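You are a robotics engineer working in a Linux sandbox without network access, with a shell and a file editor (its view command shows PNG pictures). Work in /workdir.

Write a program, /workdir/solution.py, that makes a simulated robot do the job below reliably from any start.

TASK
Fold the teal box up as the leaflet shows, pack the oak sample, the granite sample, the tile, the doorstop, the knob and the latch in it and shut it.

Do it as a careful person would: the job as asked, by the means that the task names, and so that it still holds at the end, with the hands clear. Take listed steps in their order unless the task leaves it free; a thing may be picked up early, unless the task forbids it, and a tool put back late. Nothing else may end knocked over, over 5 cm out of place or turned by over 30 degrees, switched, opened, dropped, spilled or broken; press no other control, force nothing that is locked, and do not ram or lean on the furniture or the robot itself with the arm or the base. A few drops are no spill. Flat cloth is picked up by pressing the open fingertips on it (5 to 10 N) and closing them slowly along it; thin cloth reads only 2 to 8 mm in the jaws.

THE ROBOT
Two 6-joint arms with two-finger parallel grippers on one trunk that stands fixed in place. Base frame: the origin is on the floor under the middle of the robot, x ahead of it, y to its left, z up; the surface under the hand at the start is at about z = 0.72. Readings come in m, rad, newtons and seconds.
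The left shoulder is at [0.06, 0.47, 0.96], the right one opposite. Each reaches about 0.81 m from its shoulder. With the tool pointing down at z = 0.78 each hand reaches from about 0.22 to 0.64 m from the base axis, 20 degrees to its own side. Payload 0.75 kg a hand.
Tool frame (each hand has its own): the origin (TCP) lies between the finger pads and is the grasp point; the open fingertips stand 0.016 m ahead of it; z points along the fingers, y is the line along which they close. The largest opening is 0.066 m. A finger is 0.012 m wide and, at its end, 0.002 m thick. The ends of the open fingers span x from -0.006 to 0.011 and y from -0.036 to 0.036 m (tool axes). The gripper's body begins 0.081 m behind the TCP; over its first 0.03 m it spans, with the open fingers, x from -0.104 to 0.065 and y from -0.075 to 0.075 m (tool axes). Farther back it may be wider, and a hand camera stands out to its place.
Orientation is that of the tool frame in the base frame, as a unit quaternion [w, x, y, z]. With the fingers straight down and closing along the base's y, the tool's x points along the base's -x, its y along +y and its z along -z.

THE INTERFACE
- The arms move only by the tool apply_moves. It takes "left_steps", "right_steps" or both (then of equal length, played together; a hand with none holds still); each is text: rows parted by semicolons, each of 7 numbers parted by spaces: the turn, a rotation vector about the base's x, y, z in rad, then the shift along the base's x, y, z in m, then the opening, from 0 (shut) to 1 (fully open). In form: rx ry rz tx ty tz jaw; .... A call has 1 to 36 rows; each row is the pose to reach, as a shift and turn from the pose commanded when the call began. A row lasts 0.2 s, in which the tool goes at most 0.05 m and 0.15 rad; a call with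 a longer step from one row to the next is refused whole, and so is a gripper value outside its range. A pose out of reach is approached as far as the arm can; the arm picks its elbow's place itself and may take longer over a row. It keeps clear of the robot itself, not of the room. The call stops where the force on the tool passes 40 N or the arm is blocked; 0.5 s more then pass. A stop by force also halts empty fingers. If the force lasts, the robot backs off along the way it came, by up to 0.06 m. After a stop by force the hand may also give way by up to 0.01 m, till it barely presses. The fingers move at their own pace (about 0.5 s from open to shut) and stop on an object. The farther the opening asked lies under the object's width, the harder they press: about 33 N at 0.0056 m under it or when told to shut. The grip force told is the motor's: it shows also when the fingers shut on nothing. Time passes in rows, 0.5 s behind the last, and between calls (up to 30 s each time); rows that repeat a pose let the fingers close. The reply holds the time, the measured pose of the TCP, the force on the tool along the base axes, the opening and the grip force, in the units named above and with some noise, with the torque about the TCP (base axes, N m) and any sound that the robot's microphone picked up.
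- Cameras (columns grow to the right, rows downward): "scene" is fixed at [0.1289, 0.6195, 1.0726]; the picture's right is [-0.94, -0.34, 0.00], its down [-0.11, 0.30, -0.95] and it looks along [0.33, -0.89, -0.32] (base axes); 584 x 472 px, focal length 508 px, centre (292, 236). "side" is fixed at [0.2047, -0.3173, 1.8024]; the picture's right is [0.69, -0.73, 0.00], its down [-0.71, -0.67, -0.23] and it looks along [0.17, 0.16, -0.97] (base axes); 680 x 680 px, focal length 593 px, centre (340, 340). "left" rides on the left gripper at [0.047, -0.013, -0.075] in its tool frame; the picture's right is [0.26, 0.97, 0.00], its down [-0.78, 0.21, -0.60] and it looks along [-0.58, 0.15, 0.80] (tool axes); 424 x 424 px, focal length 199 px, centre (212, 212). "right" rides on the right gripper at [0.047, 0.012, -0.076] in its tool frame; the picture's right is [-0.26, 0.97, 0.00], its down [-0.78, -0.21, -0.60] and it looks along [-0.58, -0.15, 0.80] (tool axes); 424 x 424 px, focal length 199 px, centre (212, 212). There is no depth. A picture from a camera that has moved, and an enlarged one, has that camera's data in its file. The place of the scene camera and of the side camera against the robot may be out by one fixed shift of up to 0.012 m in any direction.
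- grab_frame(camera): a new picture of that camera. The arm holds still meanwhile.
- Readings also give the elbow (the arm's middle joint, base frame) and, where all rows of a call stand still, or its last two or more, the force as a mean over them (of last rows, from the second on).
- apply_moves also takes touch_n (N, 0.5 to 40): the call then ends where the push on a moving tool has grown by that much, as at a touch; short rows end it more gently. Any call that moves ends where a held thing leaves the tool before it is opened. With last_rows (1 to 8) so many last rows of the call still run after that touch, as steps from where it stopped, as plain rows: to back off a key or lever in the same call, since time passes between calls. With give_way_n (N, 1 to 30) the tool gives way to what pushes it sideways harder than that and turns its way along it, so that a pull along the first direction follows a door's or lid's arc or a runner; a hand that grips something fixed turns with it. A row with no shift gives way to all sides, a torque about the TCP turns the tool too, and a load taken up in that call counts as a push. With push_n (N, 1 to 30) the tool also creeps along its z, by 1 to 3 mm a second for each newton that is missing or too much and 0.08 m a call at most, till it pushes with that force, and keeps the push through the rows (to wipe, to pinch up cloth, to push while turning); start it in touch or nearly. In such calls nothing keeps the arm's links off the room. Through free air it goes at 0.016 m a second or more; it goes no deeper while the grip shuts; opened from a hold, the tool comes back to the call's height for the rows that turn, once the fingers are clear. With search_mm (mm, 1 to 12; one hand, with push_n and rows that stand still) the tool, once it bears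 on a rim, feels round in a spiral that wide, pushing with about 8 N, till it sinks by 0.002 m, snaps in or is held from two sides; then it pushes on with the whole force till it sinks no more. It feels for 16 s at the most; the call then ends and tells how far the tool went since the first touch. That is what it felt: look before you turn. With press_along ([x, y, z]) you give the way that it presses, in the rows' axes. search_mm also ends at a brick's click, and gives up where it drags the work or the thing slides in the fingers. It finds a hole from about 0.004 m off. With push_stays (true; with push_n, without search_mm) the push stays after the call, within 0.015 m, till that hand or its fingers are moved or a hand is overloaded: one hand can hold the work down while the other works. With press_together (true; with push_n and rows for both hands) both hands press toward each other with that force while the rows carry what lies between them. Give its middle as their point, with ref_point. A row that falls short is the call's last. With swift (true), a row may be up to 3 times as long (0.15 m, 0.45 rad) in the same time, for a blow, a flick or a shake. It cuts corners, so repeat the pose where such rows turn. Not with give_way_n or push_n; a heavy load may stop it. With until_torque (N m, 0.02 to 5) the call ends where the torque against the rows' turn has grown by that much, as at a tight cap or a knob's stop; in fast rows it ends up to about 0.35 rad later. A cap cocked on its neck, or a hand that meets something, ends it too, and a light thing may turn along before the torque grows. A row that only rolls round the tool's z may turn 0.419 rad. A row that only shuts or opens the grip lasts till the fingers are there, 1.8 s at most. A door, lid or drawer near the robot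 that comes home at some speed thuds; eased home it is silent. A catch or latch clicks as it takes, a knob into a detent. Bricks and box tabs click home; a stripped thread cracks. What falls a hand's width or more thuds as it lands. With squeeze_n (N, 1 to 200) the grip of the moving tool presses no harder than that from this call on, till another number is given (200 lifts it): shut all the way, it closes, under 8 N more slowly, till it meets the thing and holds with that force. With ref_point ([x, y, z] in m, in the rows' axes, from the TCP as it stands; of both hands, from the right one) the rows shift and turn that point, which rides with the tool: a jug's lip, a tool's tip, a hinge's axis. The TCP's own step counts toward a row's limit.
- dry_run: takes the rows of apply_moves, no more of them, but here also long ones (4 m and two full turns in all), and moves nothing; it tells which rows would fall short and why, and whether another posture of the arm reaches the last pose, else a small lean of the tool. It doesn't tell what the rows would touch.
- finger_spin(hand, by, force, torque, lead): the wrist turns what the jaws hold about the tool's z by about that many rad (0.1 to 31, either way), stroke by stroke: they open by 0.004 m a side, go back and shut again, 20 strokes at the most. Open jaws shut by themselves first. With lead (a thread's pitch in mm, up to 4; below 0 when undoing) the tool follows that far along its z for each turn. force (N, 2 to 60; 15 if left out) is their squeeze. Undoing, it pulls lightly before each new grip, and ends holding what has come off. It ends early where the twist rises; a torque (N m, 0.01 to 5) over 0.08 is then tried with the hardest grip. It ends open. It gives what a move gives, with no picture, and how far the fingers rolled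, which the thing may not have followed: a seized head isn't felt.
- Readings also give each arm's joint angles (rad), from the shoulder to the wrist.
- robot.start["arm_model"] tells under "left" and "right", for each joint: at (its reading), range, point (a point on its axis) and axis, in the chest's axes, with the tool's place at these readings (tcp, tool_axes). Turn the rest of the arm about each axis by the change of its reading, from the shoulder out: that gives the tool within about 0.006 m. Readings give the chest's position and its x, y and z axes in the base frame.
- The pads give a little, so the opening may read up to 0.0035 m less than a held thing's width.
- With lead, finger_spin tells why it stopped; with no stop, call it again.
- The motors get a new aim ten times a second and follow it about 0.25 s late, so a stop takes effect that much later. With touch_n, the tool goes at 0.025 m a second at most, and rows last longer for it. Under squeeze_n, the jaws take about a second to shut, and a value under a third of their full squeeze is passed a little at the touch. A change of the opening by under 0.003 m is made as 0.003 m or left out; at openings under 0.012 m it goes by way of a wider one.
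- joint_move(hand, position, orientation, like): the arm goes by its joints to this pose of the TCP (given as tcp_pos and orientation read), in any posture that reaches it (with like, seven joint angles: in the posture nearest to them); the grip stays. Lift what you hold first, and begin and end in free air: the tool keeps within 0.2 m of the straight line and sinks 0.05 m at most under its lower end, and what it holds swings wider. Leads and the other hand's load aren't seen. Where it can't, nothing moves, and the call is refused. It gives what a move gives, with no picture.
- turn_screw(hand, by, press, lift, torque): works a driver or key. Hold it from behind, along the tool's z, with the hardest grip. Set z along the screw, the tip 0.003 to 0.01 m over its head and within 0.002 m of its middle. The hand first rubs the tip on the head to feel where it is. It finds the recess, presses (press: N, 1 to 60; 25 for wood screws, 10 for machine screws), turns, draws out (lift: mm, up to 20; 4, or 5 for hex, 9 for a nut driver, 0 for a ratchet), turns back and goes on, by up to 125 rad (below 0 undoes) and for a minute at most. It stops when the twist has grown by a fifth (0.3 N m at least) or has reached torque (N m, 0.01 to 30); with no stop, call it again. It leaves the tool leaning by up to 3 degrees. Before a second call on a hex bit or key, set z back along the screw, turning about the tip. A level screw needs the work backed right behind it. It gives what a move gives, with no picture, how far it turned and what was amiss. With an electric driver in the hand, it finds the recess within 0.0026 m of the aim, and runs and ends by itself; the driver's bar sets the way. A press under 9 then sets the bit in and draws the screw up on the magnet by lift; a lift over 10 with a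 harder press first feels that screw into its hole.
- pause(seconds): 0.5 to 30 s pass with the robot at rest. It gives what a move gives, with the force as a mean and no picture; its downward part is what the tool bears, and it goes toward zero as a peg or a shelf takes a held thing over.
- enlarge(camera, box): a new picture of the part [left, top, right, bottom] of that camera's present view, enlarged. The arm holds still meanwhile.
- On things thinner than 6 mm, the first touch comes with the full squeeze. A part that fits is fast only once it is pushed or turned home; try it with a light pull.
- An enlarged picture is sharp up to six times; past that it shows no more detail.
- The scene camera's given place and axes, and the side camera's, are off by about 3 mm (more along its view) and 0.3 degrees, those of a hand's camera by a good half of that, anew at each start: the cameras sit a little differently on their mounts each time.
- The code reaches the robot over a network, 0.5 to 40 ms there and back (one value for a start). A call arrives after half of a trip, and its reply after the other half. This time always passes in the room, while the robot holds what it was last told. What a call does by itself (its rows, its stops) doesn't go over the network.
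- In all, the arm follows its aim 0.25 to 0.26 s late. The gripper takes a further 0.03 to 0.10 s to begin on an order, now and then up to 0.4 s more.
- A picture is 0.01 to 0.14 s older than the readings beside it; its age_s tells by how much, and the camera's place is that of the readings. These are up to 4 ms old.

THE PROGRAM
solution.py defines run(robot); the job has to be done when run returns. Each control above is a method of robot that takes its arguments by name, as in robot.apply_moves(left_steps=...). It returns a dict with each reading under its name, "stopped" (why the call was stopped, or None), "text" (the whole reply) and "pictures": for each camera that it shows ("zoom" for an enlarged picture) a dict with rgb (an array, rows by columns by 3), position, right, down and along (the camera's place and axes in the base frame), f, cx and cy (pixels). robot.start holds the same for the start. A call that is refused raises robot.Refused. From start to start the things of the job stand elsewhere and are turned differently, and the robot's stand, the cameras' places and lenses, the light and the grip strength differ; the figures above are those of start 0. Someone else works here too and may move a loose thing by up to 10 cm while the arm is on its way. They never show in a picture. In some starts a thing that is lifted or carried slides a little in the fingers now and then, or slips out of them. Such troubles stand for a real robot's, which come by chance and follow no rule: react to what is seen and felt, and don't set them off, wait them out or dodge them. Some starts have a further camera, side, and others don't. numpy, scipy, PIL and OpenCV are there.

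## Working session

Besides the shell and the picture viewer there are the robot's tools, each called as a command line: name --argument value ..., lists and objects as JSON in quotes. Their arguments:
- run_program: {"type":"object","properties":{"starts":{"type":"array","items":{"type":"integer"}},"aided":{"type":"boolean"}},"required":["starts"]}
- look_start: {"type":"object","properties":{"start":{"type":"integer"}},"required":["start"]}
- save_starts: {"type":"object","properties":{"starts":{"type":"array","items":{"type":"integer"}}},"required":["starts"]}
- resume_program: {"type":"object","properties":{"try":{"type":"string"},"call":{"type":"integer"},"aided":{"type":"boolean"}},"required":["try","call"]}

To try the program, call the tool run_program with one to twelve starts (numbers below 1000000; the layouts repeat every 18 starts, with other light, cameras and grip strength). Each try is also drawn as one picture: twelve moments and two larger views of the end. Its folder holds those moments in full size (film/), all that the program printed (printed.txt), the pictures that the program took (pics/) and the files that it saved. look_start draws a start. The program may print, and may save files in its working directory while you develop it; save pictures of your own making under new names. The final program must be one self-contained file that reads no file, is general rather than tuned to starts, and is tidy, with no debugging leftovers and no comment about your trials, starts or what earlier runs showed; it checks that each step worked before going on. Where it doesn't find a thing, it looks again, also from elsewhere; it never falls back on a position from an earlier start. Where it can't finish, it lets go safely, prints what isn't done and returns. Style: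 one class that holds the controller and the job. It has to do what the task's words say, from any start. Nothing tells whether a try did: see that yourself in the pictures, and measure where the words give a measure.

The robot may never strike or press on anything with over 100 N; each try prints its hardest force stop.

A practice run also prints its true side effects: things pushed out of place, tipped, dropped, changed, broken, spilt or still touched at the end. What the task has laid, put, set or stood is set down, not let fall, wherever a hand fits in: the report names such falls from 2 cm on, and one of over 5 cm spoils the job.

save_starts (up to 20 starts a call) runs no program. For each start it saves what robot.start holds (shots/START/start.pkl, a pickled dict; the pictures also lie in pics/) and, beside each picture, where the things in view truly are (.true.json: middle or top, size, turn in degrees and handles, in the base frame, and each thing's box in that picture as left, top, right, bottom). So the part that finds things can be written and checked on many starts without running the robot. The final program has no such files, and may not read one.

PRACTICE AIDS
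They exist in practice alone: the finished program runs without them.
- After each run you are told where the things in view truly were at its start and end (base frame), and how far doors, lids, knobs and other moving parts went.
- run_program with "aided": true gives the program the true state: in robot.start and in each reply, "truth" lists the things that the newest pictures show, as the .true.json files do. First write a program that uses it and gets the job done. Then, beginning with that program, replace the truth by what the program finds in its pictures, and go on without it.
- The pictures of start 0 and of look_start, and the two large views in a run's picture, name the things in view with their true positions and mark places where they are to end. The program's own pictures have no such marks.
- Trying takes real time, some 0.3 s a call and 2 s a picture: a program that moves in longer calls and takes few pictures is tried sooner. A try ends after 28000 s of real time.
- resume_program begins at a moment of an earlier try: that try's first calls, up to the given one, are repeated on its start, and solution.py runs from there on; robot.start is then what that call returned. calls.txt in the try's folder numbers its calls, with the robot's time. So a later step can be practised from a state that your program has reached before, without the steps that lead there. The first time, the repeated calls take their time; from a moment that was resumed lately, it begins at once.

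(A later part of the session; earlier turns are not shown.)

run_program --starts '[108,109,111,112,114,115,116,117,118,123]' --aided true

```text
start 108: the program ran to its end; ended at 1359 s after 688 calls; force stops 0; side effects: none; picture: runs/085_start108/film.png
truly, at the start (base frame, m): teal box middle [0.379, -0.295, 0.721], turned 168.0 degrees; oak sample middle [0.353, 0.124, 0.729], turned -48.0 degrees; teal box inside top [0.378, -0.296, 0.723], turned 168.0 degrees; granite sample middle [0.447, 0.144, 0.729], turned -120.0 degrees; tile middle [0.473, 0.002, 0.729], turned -15.0 degrees; doorstop middle [0.322, -0.051, 0.731], turned 122.0 degrees; knob middle [0.556, -0.05, 0.731], turned 93.0 degrees; latch middle [0.618, 0.115, 0.73], turned -141.0 degrees; teal box left side middle [0.497, -0.32, 0.721], turned to 0.0 degrees (shut 90.0, open 0.0); teal box left front ear middle [0.524, -0.196, 0.721], turned to -0.0 degrees (shut 90.0, open 0.0); teal box front wall middle [0.405, -0.171, 0.721], turned to -0.0 degrees (shut 90.0, open 0.0); teal box wall top middle [0.411, -0.144, 0.721], turned to -0.0 degrees (shut 90.0, open 0.0); teal box left back ear middle [0.47, -0.443, 0.721], turned to 0.0 degrees (shut 90.0, open 0.0); teal box inner wall middle [0.417, -0.117, 0.721], turned to 0.0 degrees (shut 90.0, open 0.0); teal box back wall middle [0.352, -0.418, 0.721], turned to -0.0 degrees (shut 90.0, open 0.0); teal box right side middle [0.26, -0.269, 0.721], turned to 0.0 degrees (shut 90.0, open 0.0)
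truly, at the end (base frame, m): teal box middle [0.375, -0.101, 0.721], turned -167.0 degrees; oak sample middle [0.412, -0.049, 0.732], turned 101.0 degrees; teal box inside top [0.375, -0.103, 0.723], turned -167.0 degrees; granite sample middle [0.316, -0.072, 0.732], turned 101.0 degrees; tile middle [0.337, -0.164, 0.732], turned -77.0 degrees; doorstop middle [0.44, -0.152, 0.734], turned -105.0 degrees; knob middle [0.431, -0.106, 0.734], turned 26.0 degrees; latch middle [0.378, -0.107, 0.733], turned -77.0 degrees; teal box right back ear middle [0.329, -0.212, 0.746], turned to 89.5 degrees (shut 90.0, open 0.0); teal box back wall middle [0.397, -0.201, 0.746], turned to 87.4 degrees (shut 90.0, open 0.0); teal box left back ear middle [0.464, -0.182, 0.746], turned to 89.4 degrees (shut 90.0, open 0.0); teal box right lid wing middle [0.286, -0.125, 0.752], turned to 90.3 degrees (shut 90.0, open 0.0); teal box right side middle [0.281, -0.122, 0.746], turned to 89.4 degrees (shut 90.0, open 0.0); teal box lid middle [0.377, -0.108, 0.771], turned to 92.1 degrees (shut 90.0, open 0.0)
truly, parts that move: teal box left side turns from 90 (shut) to 0 (open) degrees: 0 at the start, 0 to 139.3 on the way, 88.6 at the end; teal box left front ear turns from 90 (shut) to 0 (open) degrees: -0 at the start, -8 to 157.5 on the way, 89.6 at the end; teal box front wall turns from 90 (shut) to 0 (open) degrees: -0 at the start, -2.2 to 90.6 on the way, 89.5 at the end; teal box wall top turns from 90 (shut) to 0 (open) degrees: -0 at the start, -0.2 to 105.8 on the way, 80.5 at the end; teal box left back ear turns from 90 (shut) to 0 (open) degrees: 0 at the start, -7.2 to 158.1 on the way, 89.4 at the end; teal box inner wall turns from 90 (shut) to 0 (open) degrees: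 0 at the start, 0 to 108.9 on the way, 98.5 at the end; teal box back wall turns from 90 (shut) to 0 (open) degrees: -0 at the start, -0.8 to 87.4 on the way, 87.4 at the end; teal box right side turns from 90 (shut) to 0 (open) degrees: 0 at the start, -0.5 to 138.7 on the way, 89.4 at the end
645 The box is folded, packed and shut.
645 END calls 688 t 1359 cpu 89 {'oak ': '48 42 12', 'gran': '-51 42 12', 'tile': '-51 -53 12', 'door': '52 -64 14', 'knob': '53 -17 14', 'latc': '2 -7 13'} front 90 back 87 lid 92 tuck 88 w+ 90 w- 90

start 109: the program ran to its end; ended at 1508 s after 806 calls; force stops 0; side effects: none; picture: runs/085_start109/film.png
truly, at the start (base frame, m): teal box middle [0.466, -0.304, 0.721], turned 163.0 degrees; oak sample middle [0.311, -0.078, 0.729], turned 119.0 degrees; teal box inside top [0.465, -0.305, 0.723], turned 163.0 degrees; granite sample middle [0.558, 0.08, 0.729], turned 3.0 degrees; tile middle [0.412, 0.08, 0.729], turned -104.0 degrees; doorstop middle [0.423, -0.055, 0.731], turned -2.0 degrees; knob middle [0.254, 0.062, 0.731], turned -50.0 degrees; latch middle [0.524, -0.024, 0.73], turned 71.0 degrees; teal box right side middle [0.35, -0.268, 0.721], turned to 0.0 degrees (shut 90.0, open 0.0); teal box right front ear middle [0.388, -0.146, 0.721], turned to -0.0 degrees (shut 90.0, open 0.0); teal box right back ear middle [0.313, -0.388, 0.721], turned to 0.0 degrees (shut 90.0, open 0.0); teal box front wall middle [0.503, -0.183, 0.721], turned to -0.0 degrees (shut 90.0, open 0.0); teal box back wall middle [0.429, -0.424, 0.721], turned to -0.0 degrees (shut 90.0, open 0.0); teal box wall top middle [0.511, -0.156, 0.721], turned to -0.0 degrees (shut 90.0, open 0.0); teal box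 inner wall middle [0.519, -0.13, 0.721], turned to 0.0 degrees (shut 90.0, open 0.0); teal box left side middle [0.582, -0.339, 0.721], turned to 0.0 degrees (shut 90.0, open 0.0)
truly, at the end (base frame, m): teal box middle [0.345, -0.084, 0.721], turned -154.0 degrees; oak sample middle [0.28, -0.068, 0.732], turned 116.0 degrees; teal box inside top [0.345, -0.086, 0.723], turned -154.0 degrees; granite sample middle [0.326, -0.158, 0.732], turned -64.0 degrees; tile middle [0.373, -0.027, 0.732], turned 115.0 degrees; doorstop middle [0.416, -0.114, 0.734], turned 44.0 degrees; knob middle [0.395, -0.075, 0.734], turned -20.0 degrees; latch middle [0.348, -0.093, 0.733], turned 118.0 degrees; teal box right back ear middle [0.325, -0.203, 0.746], turned to 89.9 degrees (shut 90.0, open 0.0); teal box back wall middle [0.389, -0.177, 0.746], turned to 87.5 degrees (shut 90.0, open 0.0); teal box right lid wing middle [0.263, -0.128, 0.751], turned to 88.6 degrees (shut 90.0, open 0.0); teal box right side middle [0.257, -0.126, 0.746], turned to 89.5 degrees (shut 90.0, open 0.0); teal box lid middle [0.348, -0.09, 0.77], turned to 92.8 degrees (shut 90.0, open 0.0); teal box left back ear middle [0.45, -0.142, 0.746], turned to 90.0 degrees (shut 90.0, open 0.0)
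truly, parts that move: teal box right side turns from 90 (shut) to 0 (open) degrees: 0 at the start, -1.1 to 139 on the way, 89.5 at the end; teal box right front ear turns from 90 (shut) to 0 (open) degrees: -0 at the start, -6.7 to 153.9 on the way, 89.6 at the end; teal box right back ear turns from 90 (shut) to 0 (open) degrees: 0 at the start, -7.6 to 153.9 on the way, 89.9 at the end; teal box front wall turns from 90 (shut) to 0 (open) degrees: -0 at the start, -0.7 to 90.5 on the way, 89.5 at the end; teal box back wall turns from 90 (shut) to 0 (open) degrees: -0 at the start, -0.4 to 87.5 on the way, 87.5 at the end; teal box wall top turns from 90 (shut) to 0 (open) degrees: -0 at the start, -0.1 to 107.6 on the way, 82.2 at the end; teal box inner wall turns from 90 (shut) to 0 (open) degrees: 0 at the start, 0 to 109 on the way, 96.9 at the end; teal box left side turns from 90 (shut) to 0 (open) degrees: 0 at the start, -0.4 to 137.6 on the way, 88.9 at the end
154 turn ears did not work: the box is not where it was
520 pack did not work: the box is not where it was
762 The box is folded, packed and shut.
762 END calls 806 t 1508 cpu 98 {'oak ': '-51 43 12', 'gran': '-50 -58 12', 'tile': '50 39 12', 'door': '51 -58 14', 'knob': '49 -14 14', 'latc': '-1 -9 13'} front 90 back 88 lid 93 tuck 87 w+ 88 w- 89

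start 111: the program ran to its end; ended at 1317 s after 656 calls; force stops 0; side effects: none; picture: runs/085_start111/film.png
truly, at the start (base frame, m): teal box middle [0.367, -0.092, 0.721], turned -158.0 degrees; oak sample middle [0.277, 0.293, 0.729], turned 31.0 degrees; teal box inside top [0.368, -0.094, 0.723], turned -158.0 degrees; granite sample middle [0.437, 0.394, 0.729], turned -49.0 degrees; tile middle [0.593, 0.184, 0.729], turned 82.0 degrees; doorstop middle [0.347, 0.387, 0.731], turned 165.0 degrees; knob middle [0.327, 0.209, 0.731], turned -171.0 degrees; latch middle [0.418, 0.268, 0.73], turned 136.0 degrees; teal box front wall middle [0.319, 0.024, 0.721], turned to -0.0 degrees (shut 90.0, open 0.0); teal box wall top middle [0.308, 0.05, 0.721], turned to -0.0 degrees (shut 90.0, open 0.0); teal box right front ear middle [0.207, -0.021, 0.721], turned to -0.0 degrees (shut 90.0, open 0.0); teal box inner wall middle [0.298, 0.075, 0.721], turned to 0.0 degrees (shut 90.0, open 0.0); teal box right side middle [0.255, -0.139, 0.721], turned to 0.0 degrees (shut 90.0, open 0.0); teal box left front ear middle [0.43, 0.072, 0.721], turned to -0.0 degrees (shut 90.0, open 0.0); teal box left side middle [0.479, -0.046, 0.721], turned to 0.0 degrees (shut 90.0, open 0.0); teal box back wall middle [0.415, -0.209, 0.721], turned to -0.0 degrees (shut 90.0, open 0.0)
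truly, at the end (base frame, m): teal box middle [0.363, -0.061, 0.721], turned -147.0 degrees; oak sample middle [0.35, -0.134, 0.732], turned 122.0 degrees; teal box inside top [0.364, -0.062, 0.723], turned -147.0 degrees; granite sample middle [0.297, -0.055, 0.732], turned -57.0 degrees; tile middle [0.382, 0.0, 0.732], turned 124.0 degrees; doorstop middle [0.441, -0.086, 0.734], turned -65.0 degrees; knob middle [0.412, -0.043, 0.734], turned -19.0 degrees; latch middle [0.366, -0.065, 0.733], turned -57.0 degrees; teal box right back ear middle [0.358, -0.18, 0.746], turned to 90.8 degrees (shut 90.0, open 0.0); teal box back wall middle [0.418, -0.146, 0.746], turned to 89.4 degrees (shut 90.0, open 0.0); teal box right lid wing middle [0.287, -0.113, 0.748], turned to 89.4 degrees (shut 90.0, open 0.0); teal box right side middle [0.282, -0.113, 0.746], turned to 89.4 degrees (shut 90.0, open 0.0); teal box lid middle [0.366, -0.065, 0.768], turned to 92.4 degrees (shut 90.0, open 0.0)
truly, parts that move: teal box front wall turns from 90 (shut) to 0 (open) degrees: -0 at the start, -2.7 to 90.5 on the way, 89.5 at the end; teal box wall top turns from 90 (shut) to 0 (open) degrees: -0 at the start, -0.1 to 104.9 on the way, 81.2 at the end; teal box right front ear turns from 90 (shut) to 0 (open) degrees: -0 at the start, -6.6 to 158.6 on the way, 89.6 at the end; teal box inner wall turns from 90 (shut) to 0 (open) degrees: 0 at the start, 0 to 108.8 on the way, 97.9 at the end; teal box right side turns from 90 (shut) to 0 (open) degrees: 0 at the start, -0.1 to 138.9 on the way, 89.4 at the end; teal box left front ear turns from 90 (shut) to 0 (open) degrees: -0 at the start, -8.9 to 158.1 on the way, 89.6 at the end; teal box left side turns from 90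 (shut) to 0 (open) degrees: 0 at the start, -0.2 to 139.6 on the way, 88.7 at the end; teal box back wall turns from 90 (shut) to 0 (open) degrees: -0 at the start, -1.2 to 89.4 on the way, 89.4 at the end
613 The box is folded, packed and shut.
613 END calls 656 t 1317 cpu 100 {'oak ': '-51 -54 12', 'gran': '-52 41 12', 'tile': '49 41 12', 'door': '52 -63 14', 'knob': '51 -12 14', 'latc': '0 -5 13'} front 90 back 89 lid 92 tuck 88 w+ 90 w- 89

start 112: the program ran to its end; ended at 1425 s after 710 calls; force stops 0; side effects: none; picture: runs/085_start112/film.png
truly, at the start (base frame, m): teal box middle [0.335, -0.306, 0.721], turned 160.0 degrees; oak sample middle [0.491, -0.029, 0.729], turned -56.0 degrees; teal box inside top [0.334, -0.307, 0.723], turned 160.0 degrees; granite sample middle [0.238, 0.051, 0.729], turned -150.0 degrees; tile middle [0.431, 0.186, 0.729], turned 157.0 degrees; doorstop middle [0.583, -0.036, 0.731], turned -178.0 degrees; knob middle [0.415, 0.103, 0.731], turned 134.0 degrees; latch middle [0.355, -0.017, 0.73], turned -174.0 degrees; teal box right front ear middle [0.266, -0.144, 0.721], turned to -0.0 degrees (shut 90.0, open 0.0); teal box wall top middle [0.388, -0.161, 0.721], turned to -0.0 degrees (shut 90.0, open 0.0); teal box front wall middle [0.379, -0.187, 0.721], turned to -0.0 degrees (shut 90.0, open 0.0); teal box inner wall middle [0.398, -0.136, 0.721], turned to 0.0 degrees (shut 90.0, open 0.0); teal box right side middle [0.221, -0.264, 0.721], turned to 0.0 degrees (shut 90.0, open 0.0); teal box left front ear middle [0.493, -0.228, 0.721], turned to -0.0 degrees (shut 90.0, open 0.0); teal box left side middle [0.448, -0.348, 0.721], turned to 0.0 degrees (shut 90.0, open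 0.0); teal box right back ear middle [0.178, -0.382, 0.721], turned to 0.0 degrees (shut 90.0, open 0.0)
truly, at the end (base frame, m): teal box middle [0.395, -0.227, 0.721], turned 180.0 degrees; oak sample middle [0.347, -0.281, 0.732], turned 89.0 degrees; teal box inside top [0.395, -0.229, 0.723], turned 180.0 degrees; granite sample middle [0.446, -0.186, 0.732], turned 89.0 degrees; tile middle [0.346, -0.184, 0.732], turned 89.0 degrees; doorstop middle [0.444, -0.276, 0.734], turned 98.0 degrees; knob middle [0.443, -0.237, 0.734], turned 18.0 degrees; latch middle [0.395, -0.229, 0.733], turned -91.0 degrees; teal box right back ear middle [0.326, -0.325, 0.746], turned to 90.7 degrees (shut 90.0, open 0.0); teal box back wall middle [0.395, -0.33, 0.746], turned to 87.5 degrees (shut 90.0, open 0.0); teal box lid middle [0.395, -0.234, 0.772], turned to 91.8 degrees (shut 90.0, open 0.0); teal box right lid wing middle [0.303, -0.231, 0.752], turned to 90.0 degrees (shut 90.0, open 0.0); teal box left back ear middle [0.464, -0.325, 0.746], turned to 90.6 degrees (shut 90.0, open 0.0); teal box right side middle [0.298, -0.227, 0.746], turned to 89.5 degrees (shut 90.0, open 0.0); teal box left lid wing middle [0.488, -0.231, 0.752], turned to 88.6 degrees (shut 90.0, open 0.0); teal box left side middle [0.492, -0.228, 0.746], turned to 89.5 degrees (shut 90.0, open 0.0)
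truly, parts that move: teal box right front ear turns from 90 (shut) to 0 (open) degrees: -0 at the start, -7.4 to 157.1 on the way, 89.6 at the end; teal box wall top turns from 90 (shut) to 0 (open) degrees: -0 at the start, -0.2 to 101 on the way, 80.8 at the end; teal box front wall turns from 90 (shut) to 0 (open) degrees: -0 at the start, -0.8 to 90.5 on the way, 89.5 at the end; teal box inner wall turns from 90 (shut) to 0 (open) degrees: 0 at the start, 0 to 108.9 on the way, 98.3 at the end; teal box right side turns from 90 (shut) to 0 (open) degrees: 0 at the start, -0.6 to 139 on the way, 89.5 at the end; teal box left front ear turns from 90 (shut) to 0 (open) degrees: -0 at the start, -6.9 to 158.9 on the way, 89.6 at the end; teal box left side turns from 90 (shut) to 0 (open) degrees: 0 at the start, -0.1 to 139.3 on the way, 89.5 at the end; teal box right back ear turns from 90 (shut) to 0 (open) degrees: 0 at the start, -6.8 to 157.8 on the way, 90.7 at the end
682 The box is folded, packed and shut.
682 END calls 710 t 1425 cpu 102 {'oak ': '-48 -54 12', 'gran': '51 41 12', 'tile': '-49 43 12', 'door': '49 -49 14', 'knob': '48 -10 14', 'latc': '0 -2 13'} front 90 back 88 lid 92 tuck 88 w+ 89 w- 90

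start 114: the program ran to its end; ended at 1351 s after 710 calls; force stops 0; side effects: none; picture: runs/085_start114/film.png
truly, at the start (base frame, m): teal box middle [0.447, -0.156, 0.721], turned -170.0 degrees; oak sample middle [0.268, 0.173, 0.729], turned -67.0 degrees; teal box inside top [0.447, -0.158, 0.723], turned -170.0 degrees; granite sample middle [0.565, 0.218, 0.729], turned -100.0 degrees; tile middle [0.437, 0.289, 0.729], turned 39.0 degrees; doorstop middle [0.36, 0.124, 0.731], turned -65.0 degrees; knob middle [0.588, 0.107, 0.731], turned -72.0 degrees; latch middle [0.464, 0.148, 0.73], turned 172.0 degrees; teal box right front ear middle [0.306, -0.051, 0.721], turned to -0.0 degrees (shut 90.0, open 0.0); teal box right side middle [0.327, -0.177, 0.721], turned to 0.0 degrees (shut 90.0, open 0.0); teal box front wall middle [0.425, -0.032, 0.721], turned to -0.0 degrees (shut 90.0, open 0.0); teal box wall top middle [0.421, -0.004, 0.721], turned to -0.0 degrees (shut 90.0, open 0.0); teal box inner wall middle [0.416, 0.023, 0.721], turned to 0.0 degrees (shut 90.0, open 0.0); teal box right back ear middle [0.349, -0.301, 0.721], turned to 0.0 degrees (shut 90.0, open 0.0); teal box left front ear middle [0.544, -0.01, 0.721], turned to -0.0 degrees (shut 90.0, open 0.0); teal box back wall middle [0.468, -0.281, 0.721], turned to -0.0 degrees (shut 90.0, open 0.0)
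truly, at the end (base frame, m): teal box middle [0.342, -0.1, 0.721], turned -172.0 degrees; oak sample middle [0.302, -0.163, 0.732], turned -80.0 degrees; teal box inside top [0.343, -0.102, 0.723], turned -172.0 degrees; granite sample middle [0.384, -0.051, 0.732], turned -82.0 degrees; tile middle [0.289, -0.067, 0.732], turned 98.0 degrees; doorstop middle [0.4, -0.152, 0.734], turned 44.0 degrees; knob middle [0.397, -0.106, 0.734], turned -43.0 degrees; latch middle [0.342, -0.105, 0.733], turned -82.0 degrees; teal box right back ear middle [0.287, -0.207, 0.746], turned to 90.3 degrees (shut 90.0, open 0.0); teal box back wall middle [0.357, -0.202, 0.746], turned to 87.5 degrees (shut 90.0, open 0.0); teal box left back ear middle [0.424, -0.188, 0.746], turned to 90.3 degrees (shut 90.0, open 0.0); teal box lid middle [0.343, -0.107, 0.77], turned to 92.5 degrees (shut 90.0, open 0.0); teal box right lid wing middle [0.252, -0.117, 0.751], turned to 89.5 degrees (shut 90.0, open 0.0); teal box right side middle [0.246, -0.114, 0.746], turned to 89.5 degrees (shut 90.0, open 0.0)
truly, parts that move: teal box right front ear turns from 90 (shut) to 0 (open) degrees: -0 at the start, -5.9 to 158.2 on the way, 89.6 at the end; teal box right side turns from 90 (shut) to 0 (open) degrees: 0 at the start, -0.1 to 138.4 on the way, 89.5 at the end; teal box front wall turns from 90 (shut) to 0 (open) degrees: -0 at the start, -3.3 to 90.5 on the way, 89.5 at the end; teal box wall top turns from 90 (shut) to 0 (open) degrees: -0 at the start, -0.2 to 107.5 on the way, 81.7 at the end; teal box inner wall turns from 90 (shut) to 0 (open) degrees: 0 at the start, 0 to 108.7 on the way, 97.4 at the end; teal box right back ear turns from 90 (shut) to 0 (open) degrees: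 0 at the start, -6.4 to 157.9 on the way, 90.3 at the end; teal box left front ear turns from 90 (shut) to 0 (open) degrees: -0 at the start, -6.8 to 159.3 on the way, 89.6 at the end; teal box back wall turns from 90 (shut) to 0 (open) degrees: -0 at the start, -0.5 to 87.5 on the way, 87.5 at the end
43 tip ear did not work: stopped in row 3 (right hand): the held thing left the tool; the commanded pose is now the measured one
544 pack did not work: the left hand holds 0.0 mm
664 The box is folded, packed and shut.
664 END calls 710 t 1351 cpu 84 {'oak ': '-48 -57 12', 'gran': '48 43 12', 'tile': '-48 40 12', 'door': '50 -60 14', 'knob': '54 -14 14', 'latc': '-1 -5 13'} front 90 back 88 lid 92 tuck 87 w+ 89 w- 90

start 115: the program ran to its end; ended at 1412 s after 712 calls; force stops 0; side effects: none; picture: runs/085_start115/film.png
truly, at the start (base frame, m): teal box middle [0.371, -0.232, 0.721], turned -157.0 degrees; oak sample middle [0.396, 0.09, 0.729], turned 101.0 degrees; teal box inside top [0.372, -0.233, 0.723], turned -157.0 degrees; granite sample middle [0.505, 0.188, 0.729], turned -92.0 degrees; tile middle [0.527, 0.022, 0.729], turned -156.0 degrees; doorstop middle [0.277, 0.03, 0.731], turned -13.0 degrees; knob middle [0.6, -0.05, 0.731], turned -174.0 degrees; latch middle [0.285, 0.139, 0.73], turned -127.0 degrees; teal box front wall middle [0.322, -0.115, 0.721], turned to -0.0 degrees (shut 90.0, open 0.0); teal box left side middle [0.483, -0.184, 0.721], turned to 0.0 degrees (shut 90.0, open 0.0); teal box wall top middle [0.311, -0.09, 0.721], turned to -0.0 degrees (shut 90.0, open 0.0); teal box right side middle [0.26, -0.279, 0.721], turned to 0.0 degrees (shut 90.0, open 0.0); teal box left front ear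 middle [0.432, -0.067, 0.721], turned to -0.0 degrees (shut 90.0, open 0.0); teal box inner wall middle [0.3, -0.065, 0.721], turned to 0.0 degrees (shut 90.0, open 0.0); teal box back wall middle [0.421, -0.348, 0.721], turned to -0.0 degrees (shut 90.0, open 0.0); teal box right front ear middle [0.21, -0.162, 0.721], turned to -0.0 degrees (shut 90.0, open 0.0)
truly, at the end (base frame, m): teal box middle [0.421, -0.141, 0.721], turned -177.0 degrees; oak sample middle [0.369, -0.097, 0.732], turned -89.0 degrees; teal box inside top [0.421, -0.143, 0.723], turned -177.0 degrees; granite sample middle [0.468, -0.096, 0.732], turned -87.0 degrees; tile middle [0.378, -0.201, 0.732], turned -87.0 degrees; doorstop middle [0.476, -0.198, 0.734], turned 81.0 degrees; knob middle [0.475, -0.158, 0.734], turned -121.0 degrees; latch middle [0.421, -0.143, 0.733], turned -90.0 degrees; teal box right back ear middle [0.358, -0.244, 0.746], turned to 89.5 degrees (shut 90.0, open 0.0); teal box back wall middle [0.427, -0.243, 0.746], turned to 89.1 degrees (shut 90.0, open 0.0); teal box left back ear middle [0.496, -0.235, 0.746], turned to 89.5 degrees (shut 90.0, open 0.0); teal box right lid wing middle [0.33, -0.15, 0.748], turned to 90.9 degrees (shut 90.0, open 0.0); teal box right side middle [0.324, -0.147, 0.746], turned to 89.4 degrees (shut 90.0, open 0.0); teal box lid middle [0.421, -0.147, 0.767], turned to 92.8 degrees (shut 90.0, open 0.0); teal box left lid wing middle [0.513, -0.139, 0.748], turned to 90.3 degrees (shut 90.0, open 0.0)
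truly, parts that move: teal box front wall turns from 90 (shut) to 0 (open) degrees: -0 at the start, -1.2 to 90.9 on the way, 89.4 at the end; teal box left side turns from 90 (shut) to 0 (open) degrees: 0 at the start, -0.5 to 139.4 on the way, 89 at the end; teal box wall top turns from 90 (shut) to 0 (open) degrees: -0 at the start, -0.2 to 98.5 on the way, 86 at the end; teal box right side turns from 90 (shut) to 0 (open) degrees: 0 at the start, -0.1 to 138.5 on the way, 89.4 at the end; teal box left front ear turns from 90 (shut) to 0 (open) degrees: -0 at the start, -8.3 to 157.9 on the way, 89.6 at the end; teal box inner wall turns from 90 (shut) to 0 (open) degrees: 0 at the start, 0 to 108.8 on the way, 93.2 at the end; teal box back wall turns from 90 (shut) to 0 (open) degrees: -0 at the start, -0.5 to 89.1 on the way, 89.1 at the end; teal box right front ear turns from 90 (shut) to 0 (open) degrees: -0 at the start, -6.3 to 158.4 on the way, 89.6 at the end
684 The box is folded, packed and shut.
684 END calls 712 t 1412 cpu 120 {'oak ': '-50 47 12', 'gran': '49 42 12', 'tile': '-46 -58 12', 'door': '52 -60 14', 'knob': '53 -20 14', 'latc': '0 -2 13'} front 89 back 89 lid 93 tuck 87 w+ 90 w- 91

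start 116: the program ran to its end; ended at 1357 s after 707 calls; force stops 0; side effects: none; picture: runs/085_start116/film.png
truly, at the start (base frame, m): teal box middle [0.367, -0.184, 0.721], turned 153.0 degrees; oak sample middle [0.264, 0.212, 0.729], turned -99.0 degrees; teal box inside top [0.366, -0.186, 0.723], turned 153.0 degrees; granite sample middle [0.286, 0.103, 0.729], turned 27.0 degrees; tile middle [0.423, 0.148, 0.729], turned 83.0 degrees; doorstop middle [0.483, 0.235, 0.731], turned -178.0 degrees; knob middle [0.409, 0.263, 0.731], turned 176.0 degrees; latch middle [0.546, 0.055, 0.73], turned -29.0 degrees; teal box front wall middle [0.424, -0.072, 0.721], turned to -0.0 degrees (shut 90.0, open 0.0); teal box wall top middle [0.436, -0.047, 0.721], turned to -0.0 degrees (shut 90.0, open 0.0); teal box inner wall middle [0.449, -0.022, 0.721], turned to 0.0 degrees (shut 90.0, open 0.0); teal box right front ear middle [0.316, -0.016, 0.721], turned to -0.0 degrees (shut 90.0, open 0.0); teal box left front ear middle [0.532, -0.125, 0.721], turned to -0.0 degrees (shut 90.0, open 0.0); teal box right side middle [0.259, -0.13, 0.721], turned to 0.0 degrees (shut 90.0, open 0.0); teal box left side middle [0.475, -0.239, 0.721], turned to 0.0 degrees (shut 90.0, open 0.0); teal box back wall middle [0.31, -0.297, 0.721], turned to -0.0 degrees (shut 90.0, open 0.0)
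truly, at the end (base frame, m): teal box middle [0.365, -0.097, 0.721], turned -166.0 degrees; oak sample middle [0.33, -0.164, 0.732], turned -77.0 degrees; teal box inside top [0.365, -0.099, 0.723], turned -166.0 degrees; granite sample middle [0.402, -0.046, 0.732], turned 106.0 degrees; tile middle [0.305, -0.068, 0.732], turned 104.0 degrees; doorstop middle [0.429, -0.143, 0.734], turned -44.0 degrees; knob middle [0.422, -0.1, 0.734], turned -78.0 degrees; latch middle [0.362, -0.104, 0.733], turned -75.0 degrees; teal box right back ear middle [0.322, -0.209, 0.746], turned to 91.0 degrees (shut 90.0, open 0.0); teal box back wall middle [0.39, -0.196, 0.746], turned to 89.7 degrees (shut 90.0, open 0.0); teal box left back ear middle [0.456, -0.175, 0.746], turned to 91.2 degrees (shut 90.0, open 0.0); teal box right lid wing middle [0.276, -0.123, 0.748], turned to 89.2 degrees (shut 90.0, open 0.0); teal box right side middle [0.271, -0.121, 0.746], turned to 89.5 degrees (shut 90.0, open 0.0); teal box lid middle [0.366, -0.102, 0.767], turned to 92.3 degrees (shut 90.0, open 0.0)
truly, parts that move: teal box front wall turns from 90 (shut) to 0 (open) degrees: -0 at the start, -0.8 to 90.6 on the way, 89.5 at the end; teal box wall top turns from 90 (shut) to 0 (open) degrees: -0 at the start, -0.2 to 105.6 on the way, 82.2 at the end; teal box inner wall turns from 90 (shut) to 0 (open) degrees: 0 at the start, 0 to 108.9 on the way, 96.9 at the end; teal box right front ear turns from 90 (shut) to 0 (open) degrees: -0 at the start, -6.6 to 156.7 on the way, 89.6 at the end; teal box left front ear turns from 90 (shut) to 0 (open) degrees: -0 at the start, -8.1 to 156.9 on the way, 89.6 at the end; teal box right side turns from 90 (shut) to 0 (open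) degrees: 0 at the start, -0.3 to 138.6 on the way, 89.5 at the end; teal box left side turns from 90 (shut) to 0 (open) degrees: 0 at the start, -0.1 to 139.9 on the way, 88.7 at the end; teal box back wall turns from 90 (shut) to 0 (open) degrees: -0 at the start, -0.7 to 89.7 on the way, 89.7 at the end
222 turn ears did not work: the box is not where it was
661 The box is folded, packed and shut.
661 END calls 707 t 1357 cpu 92 {'oak ': '-50 -57 12', 'gran': '48 41 12', 'tile': '-51 43 12', 'door': '51 -60 14', 'knob': '55 -17 14', 'latc': '-5 -6 13'} front 90 back 90 lid 92 tuck 88 w+ 89 w- 89

start 117: the program ran to its end; ended at 1370 s after 699 calls; force stops 0; side effects: none; picture: runs/085_start117/film.png
truly, at the start (base frame, m): teal box middle [0.384, -0.353, 0.721], turned -151.0 degrees; oak sample middle [0.293, 0.035, 0.729], turned 102.0 degrees; teal box inside top [0.385, -0.355, 0.723], turned -151.0 degrees; granite sample middle [0.595, -0.075, 0.729], turned 37.0 degrees; tile middle [0.54, 0.15, 0.729], turned -178.0 degrees; doorstop middle [0.435, -0.013, 0.731], turned 130.0 degrees; knob middle [0.291, 0.142, 0.731], turned 3.0 degrees; latch middle [0.59, 0.037, 0.73], turned 172.0 degrees; teal box left side middle [0.49, -0.295, 0.721], turned to 0.0 degrees (shut 90.0, open 0.0); teal box front wall middle [0.323, -0.243, 0.721], turned to -0.0 degrees (shut 90.0, open 0.0); teal box left front ear middle [0.428, -0.183, 0.721], turned to -0.0 degrees (shut 90.0, open 0.0); teal box wall top middle [0.309, -0.219, 0.721], turned to -0.0 degrees (shut 90.0, open 0.0); teal box back wall middle [0.446, -0.464, 0.721], turned to -0.0 degrees (shut 90.0, open 0.0); teal box left back ear middle [0.551, -0.404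, 0.721], turned to 0.0 degrees (shut 90.0, open 0.0); teal box inner wall middle [0.296, -0.195, 0.721], turned to 0.0 degrees (shut 90.0, open 0.0); teal box right side middle [0.278, -0.412, 0.721], turned to 0.0 degrees (shut 90.0, open 0.0)
truly, at the end (base frame, m): teal box middle [0.346, -0.098, 0.721], turned -172.0 degrees; oak sample middle [0.387, -0.048, 0.732], turned 97.0 degrees; teal box inside top [0.346, -0.099, 0.723], turned -172.0 degrees; granite sample middle [0.308, -0.17, 0.732], turned 98.0 degrees; tile middle [0.289, -0.06, 0.732], turned -82.0 degrees; doorstop middle [0.406, -0.151, 0.734], turned 137.0 degrees; knob middle [0.401, -0.102, 0.734], turned 131.0 degrees; latch middle [0.349, -0.094, 0.733], turned 97.0 degrees; teal box right back ear middle [0.291, -0.205, 0.746], turned to 90.3 degrees (shut 90.0, open 0.0); teal box back wall middle [0.36, -0.199, 0.746], turned to 87.5 degrees (shut 90.0, open 0.0); teal box left back ear middle [0.428, -0.185, 0.746], turned to 90.5 degrees (shut 90.0, open 0.0); teal box lid middle [0.347, -0.105, 0.771], turned to 92.4 degrees (shut 90.0, open 0.0); teal box right lid wing middle [0.255, -0.115, 0.751], turned to 89.5 degrees (shut 90.0, open 0.0); teal box right side middle [0.25, -0.112, 0.746], turned to 89.5 degrees (shut 90.0, open 0.0)
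truly, parts that move: teal box left side turns from 90 (shut) to 0 (open) degrees: 0 at the start, -1 to 139.8 on the way, 88.6 at the end; teal box front wall turns from 90 (shut) to 0 (open) degrees: -0 at the start, -1.8 to 90.5 on the way, 89.5 at the end; teal box left front ear turns from 90 (shut) to 0 (open) degrees: -0 at the start, -9.7 to 157.3 on the way, 89.6 at the end; teal box wall top turns from 90 (shut) to 0 (open) degrees: -0 at the start, -0.2 to 97.9 on the way, 79.7 at the end; teal box back wall turns from 90 (shut) to 0 (open) degrees: -0 at the start, -0.6 to 87.5 on the way, 87.5 at the end; teal box left back ear turns from 90 (shut) to 0 (open) degrees: 0 at the start, -8.3 to 157.9 on the way, 90.5 at the end; teal box inner wall turns from 90 (shut) to 0 (open) degrees: 0 at the start, 0 to 108.7 on the way, 99.4 at the end; teal box right side turns from 90 (shut) to 0 (open) degrees: 0 at the start, -0.6 to 140.5 on the way, 89.5 at the end
654 The box is folded, packed and shut.
654 END calls 699 t 1370 cpu 79 {'oak ': '48 44 12', 'gran': '-48 -66 12', 'tile': '-51 46 12', 'door': '52 -61 14', 'knob': '54 -12 14', 'latc': '4 4 13'} front 90 back 88 lid 92 tuck 87 w+ 89 w- 90

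start 118: the program ran to its end; ended at 1648 s after 879 calls; force stops 1, the hardest at 44 N; side effects: none; picture: runs/085_start118/film.png
truly, at the start (base frame, m): teal box middle [0.432, -0.243, 0.721], turned 157.0 degrees; oak sample middle [0.431, 0.028, 0.729], turned -38.0 degrees; teal box inside top [0.431, -0.244, 0.723], turned 157.0 degrees; granite sample middle [0.464, 0.131, 0.729], turned 172.0 degrees; tile middle [0.595, 0.255, 0.729], turned 10.0 degrees; doorstop middle [0.317, 0.102, 0.731], turned -146.0 degrees; knob middle [0.385, 0.285, 0.731], turned -137.0 degrees; latch middle [0.639, 0.092, 0.73], turned 44.0 degrees; teal box right front ear middle [0.371, -0.078, 0.721], turned to -0.0 degrees (shut 90.0, open 0.0); teal box right side middle [0.32, -0.195, 0.721], turned to 0.0 degrees (shut 90.0, open 0.0); teal box front wall middle [0.481, -0.127, 0.721], turned to -0.0 degrees (shut 90.0, open 0.0); teal box wall top middle [0.492, -0.101, 0.721], turned to -0.0 degrees (shut 90.0, open 0.0); teal box inner wall middle [0.503, -0.076, 0.721], turned to 0.0 degrees (shut 90.0, open 0.0); teal box right back ear middle [0.271, -0.31, 0.721], turned to 0.0 degrees (shut 90.0, open 0.0); teal box left front ear middle [0.593, -0.173, 0.721], turned to -0.0 degrees (shut 90.0, open 0.0); teal box back wall middle [0.382, -0.359, 0.721], turned to -0.0 degrees (shut 90.0, open 0.0)
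truly, at the end (base frame, m): teal box middle [0.352, -0.101, 0.721], turned -172.0 degrees; oak sample middle [0.295, -0.07, 0.732], turned 98.0 degrees; teal box inside top [0.352, -0.103, 0.723], turned -172.0 degrees; granite sample middle [0.31, -0.15, 0.732], turned 98.0 degrees; tile middle [0.392, -0.055, 0.732], turned -82.0 degrees; doorstop middle [0.414, -0.154, 0.734], turned 83.0 degrees; knob middle [0.402, -0.106, 0.734], turned -38.0 degrees; latch middle [0.359, -0.134, 0.733], turned -81.0 degrees; teal box right back ear middle [0.297, -0.208, 0.746], turned to 89.6 degrees (shut 90.0, open 0.0); teal box back wall middle [0.367, -0.203, 0.746], turned to 87.4 degrees (shut 90.0, open 0.0); teal box left back ear middle [0.434, -0.189, 0.746], turned to 89.4 degrees (shut 90.0, open 0.0); teal box lid middle [0.353, -0.108, 0.772], turned to 91.7 degrees (shut 90.0, open 0.0); teal box right lid wing middle [0.261, -0.118, 0.753], turned to 89.9 degrees (shut 90.0, open 0.0); teal box right side middle [0.256, -0.115, 0.746], turned to 89.4 degrees (shut 90.0, open 0.0)
truly, parts that move: teal box right front ear turns from 90 (shut) to 0 (open) degrees: -0 at the start, -6.1 to 157.3 on the way, 89.6 at the end; teal box right side turns from 90 (shut) to 0 (open) degrees: 0 at the start, -0.3 to 138.6 on the way, 89.4 at the end; teal box front wall turns from 90 (shut) to 0 (open) degrees: -0 at the start, -2.8 to 91.2 on the way, 89.5 at the end; teal box wall top turns from 90 (shut) to 0 (open) degrees: -0 at the start, -0.1 to 105.9 on the way, 81.4 at the end; teal box inner wall turns from 90 (shut) to 0 (open) degrees: 0 at the start, -1.1 to 108.8 on the way, 97.7 at the end; teal box right back ear turns from 90 (shut) to 0 (open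) degrees: 0 at the start, -6.7 to 157.8 on the way, 89.6 at the end; teal box left front ear turns from 90 (shut) to 0 (open) degrees: -0 at the start, -6.6 to 153.3 on the way, 89.6 at the end; teal box back wall turns from 90 (shut) to 0 (open) degrees: -0 at the start, -1.5 to 90.5 on the way, 87.4 at the end
249 turn ears did not work: the box is not where it was
387 roll in did not work: stopped in row 2 (left hand): the force on the tool passed its limit at 44 N (the readings are from after the stop); the commanded pose is now the measured one
578 pack did not work: stopped in row 9 (left hand): the held thing left the tool; the commanded pose is now the measured one
833 The box is folded, packed and shut.
833 END calls 879 t 1648 cpu 161 {'oak ': '-52 39 12', 'gran': '-48 -43 12', 'tile': '46 40 12', 'door': '54 -61 14', 'knob': '49 -12 14', 'latc': '2 -34 13'} front 90 back 87 lid 92 tuck 88 w+ 89 w- 90

start 123: the program ran to its end; ended at 732 s after 367 calls; force stops 0; side effects: none; picture: runs/085_start123/film.png
truly, at the start (base frame, m): teal box middle [0.31, -0.242, 0.721], turned 179.0 degrees; oak sample middle [0.21, 0.167, 0.729], turned 132.0 degrees; teal box inside top [0.31, -0.243, 0.723], turned 179.0 degrees; granite sample middle [0.458, 0.077, 0.729], turned -84.0 degrees; tile middle [0.44, -0.022, 0.729], turned -170.0 degrees; doorstop middle [0.232, 0.008, 0.731], turned -86.0 degrees; knob middle [0.569, 0.004, 0.731], turned -165.0 degrees; latch middle [0.503, -0.203, 0.73], turned 68.0 degrees; teal box left side middle [0.431, -0.244, 0.721], turned to 0.0 degrees (shut 90.0, open 0.0); teal box front wall middle [0.313, -0.115, 0.721], turned to -0.0 degrees (shut 90.0, open 0.0); teal box inner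 wall middle [0.314, -0.06, 0.721], turned to 0.0 degrees (shut 90.0, open 0.0); teal box left front ear middle [0.434, -0.117, 0.721], turned to -0.0 degrees (shut 90.0, open 0.0); teal box wall top middle [0.313, -0.088, 0.721], turned to -0.0 degrees (shut 90.0, open 0.0); teal box back wall middle [0.307, -0.368, 0.721], turned to -0.0 degrees (shut 90.0, open 0.0); teal box right side middle [0.189, -0.239, 0.721], turned to 0.0 degrees (shut 90.0, open 0.0); teal box left back ear middle [0.428, -0.37, 0.721], turned to 0.0 degrees (shut 90.0, open 0.0)
truly, at the end (base frame, m): teal box middle [0.315, -0.085, 0.735], turned -166.0 degrees; oak sample middle [0.21, 0.167, 0.729], turned 132.0 degrees; teal box inside top [0.315, -0.086, 0.736], turned -166.0 degrees; granite sample middle [0.28, 0.16, 0.729], turned 90.0 degrees; tile middle [0.359, 0.2, 0.729], turned -1.0 degrees; doorstop middle [0.232, 0.008, 0.731], turned -86.0 degrees; knob middle [0.569, 0.004, 0.731], turned -165.0 degrees; latch middle [0.503, -0.203, 0.73], turned 68.0 degrees; teal box right lid wing middle [0.268, -0.354, 0.723], turned to 0.5 degrees (shut 90.0, open 0.0); teal box lid flap middle [0.404, -0.437, 0.722], turned to 1.2 degrees (shut 90.0, open 0.0); teal box lid middle [0.375, -0.324, 0.722], turned to 2.1 degrees (shut 90.0, open 0.0); teal box right back ear middle [0.266, -0.198, 0.756], turned to 94.5 degrees (shut 90.0, open 0.0); teal box back wall middle [0.346, -0.207, 0.725], turned to 2.3 degrees (shut 90.0, open 0.0); teal box left lid wing middle [0.484, -0.3, 0.723], turned to 0.9 degrees (shut 90.0, open 0.0); teal box left back ear middle [0.445, -0.183, 0.747], turned to -1.0 degrees (shut 90.0, open 0.0); teal box right side middle [0.216, -0.112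, 0.758], turned to 76.4 degrees (shut 90.0, open 0.0)
truly, parts that move: teal box left side turns from 90 (shut) to 0 (open) degrees: 0 at the start, -0.4 to 138.5 on the way, 77 at the end; teal box front wall turns from 90 (shut) to 0 (open) degrees: -0 at the start, -4 to 1.2 on the way, 0.1 at the end; teal box inner wall turns from 90 (shut) to 0 (open) degrees: 0 at the start, 0 to 2.3 on the way, 0.1 at the end; teal box left front ear turns from 90 (shut) to 0 (open) degrees: -0 at the start, -6.4 to 50.4 on the way, 2.7 at the end; teal box wall top turns from 90 (shut) to 0 (open) degrees: -0 at the start, -0.2 to 1.2 on the way, 0 at the end; teal box back wall turns from 90 (shut) to 0 (open) degrees: -0 at the start, -1.5 to 2.6 on the way, 2.3 at the end; teal box right side turns from 90 (shut) to 0 (open) degrees: 0 at the start, -1.2 to 138.2 on the way, 76.4 at the end; teal box left back ear turns from 90 (shut) to 0 (open) degrees: 0 at the start, -6.2 to 0 on the way, -1 at the end
175 turn ears did not work: a pose was out of reach
301 stand side did not work: the doorstop is not where it was
301 Not done (not to be seen: doorstop): the box is neither folded up nor shut; not packed: oak sample, granite sample, tile, doorstop, knob, latch.
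301 END calls 367 t 732 cpu 94 {} front 0 back 2 lid 2 tuck 1 w+ 1 w- 0
```

```bash
cd /workdir/dev && cut -c1-260 ../runs/085_start123/steps.txt; echo; cut -c1-220 ../runs/084_start105/steps.txt | head -14
```

```text
45 ready [310 -239 -1] err[-0.2 3.2 -0.4] leaflet[545 -315]  things knob[1 2] door[1 1] tile[1 2 2] latc[3 2 -1] gran[2 0 1] oak [0 2 2]
45 tip_ear fe+ w63.7 | fe+ 22
67 raise_side fe+ w42.4 >[290 -260 -8] (86 err[-2 3 -0]  a[0.95 0.95]) | s+ 27 fe+ 17
86 stand_side s+ w11.9 (102 err[-1 3 -0]  a[0.91 0.91 0.91]) | s+ 82 fe+ 2
102 tip_ear be- w1.9 >[380 -620 16] (119 err[0 7 -0]  a[0.95 0.95]) w61.8 (140 err[1 10 -0]  a[0.95 0.95]) | be- 24
140 raise_side be- w42.4 >[400 -640 56] (158 err[1 8 0]  a[0.97 0.97]) | s- 26
158 stand_side s- w15.1 (175 err[1 5 -0]  a[0.98 0.98]) | s- 82 be- 3
turn ears did not work: a pose was out of reach
175 turn_ears fe-,be- w1.9 >[340 -300 0] (190 err[0 3 -0]  a[0.98 0.98]) gran:l[2 -1 1] w41.6 tile:l[1 0 1] w44.8 w1.9 >[370 -140 -8] w1.9 w2.2 (301 err[1 0 0] front 21/1 be- 85/95 fe- 4/90 a[0.72 0.72 0.72 0.72 0.77 0.81 0.81 0.81 0.81 0.84 0.78 0.78 0.78 0.7
stand side did not work: the doorstop is not where it was
301 stand_side s- tile:l[3 2 1] w41.3 (336 err[-4 4 1] front 22/0 s- 63/76 fe- 4/91 a[0.75 0.75 0.75 0.75 0.71 0.89 0.89 0.88]) things door[1 1] gran[2 4 1] knob[2 1] tile[1 2 0] oak [0 2 1] latc[3 4 -1] | s- 76
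Not done (not to be seen: doorstop): the box is neither folded up nor shut; not packed: oak sample, granite sample, tile, doorstop, knob, latch.
END calls 367 t 732 cpu 94 {} front 0 back 2 lid 2 tuck 1 w+ 1 w- 0

45 ready [310 -239 -1] err[0.0 0.0 0.0] leaflet[585 -299]  things door[0 0] knob[0 0] tile[0 0 0] latc[0 0 0] oak [0 0 0] gran[0 0 0]
45 tip_ear fe+ w62.5 | fe+ 23
65 raise_side fe+ w42.5 | s+ 27
79 stand_side s+ w12.5 | s+ 83 fe+ 1
94 tip_ear fe- w1.8 >[540 -640 48] w64.3 (128 err[0 0 0]  a[0.88 0.88 0.87]) | fe- 22
128 raise_side fe- w42.5 | s- 28
142 stand_side s- w7.7 | s- 82 fe- 2
157 turn_ears fe-,be- gran:l[0 0 0] w41.5 tile:l[0 0 0] w43.7 w1.8 >[390 -320 16] w2.0 w1.8 | fe- 89 be- 90
259 turn_ears fe+,be+ w1.8 >[340 -340 0] w2.0 w2.0 | fe+ 91 be+ 91
317 start_front  w1.8 | front 27 fe- 85
333 raise_front  w3.0 w2.2 | front 32 rim 14
352 raise_front  w3.2 w2.5 | front 48 rim 4
372 curl_rim  w2.2 | front 42 rim 52
388 roll_in  w1.8 >[360 -80 -8] w8.5 w8.5 <click, click> | front 90 rim 81 inner 98 s+ 89 s- 89
```

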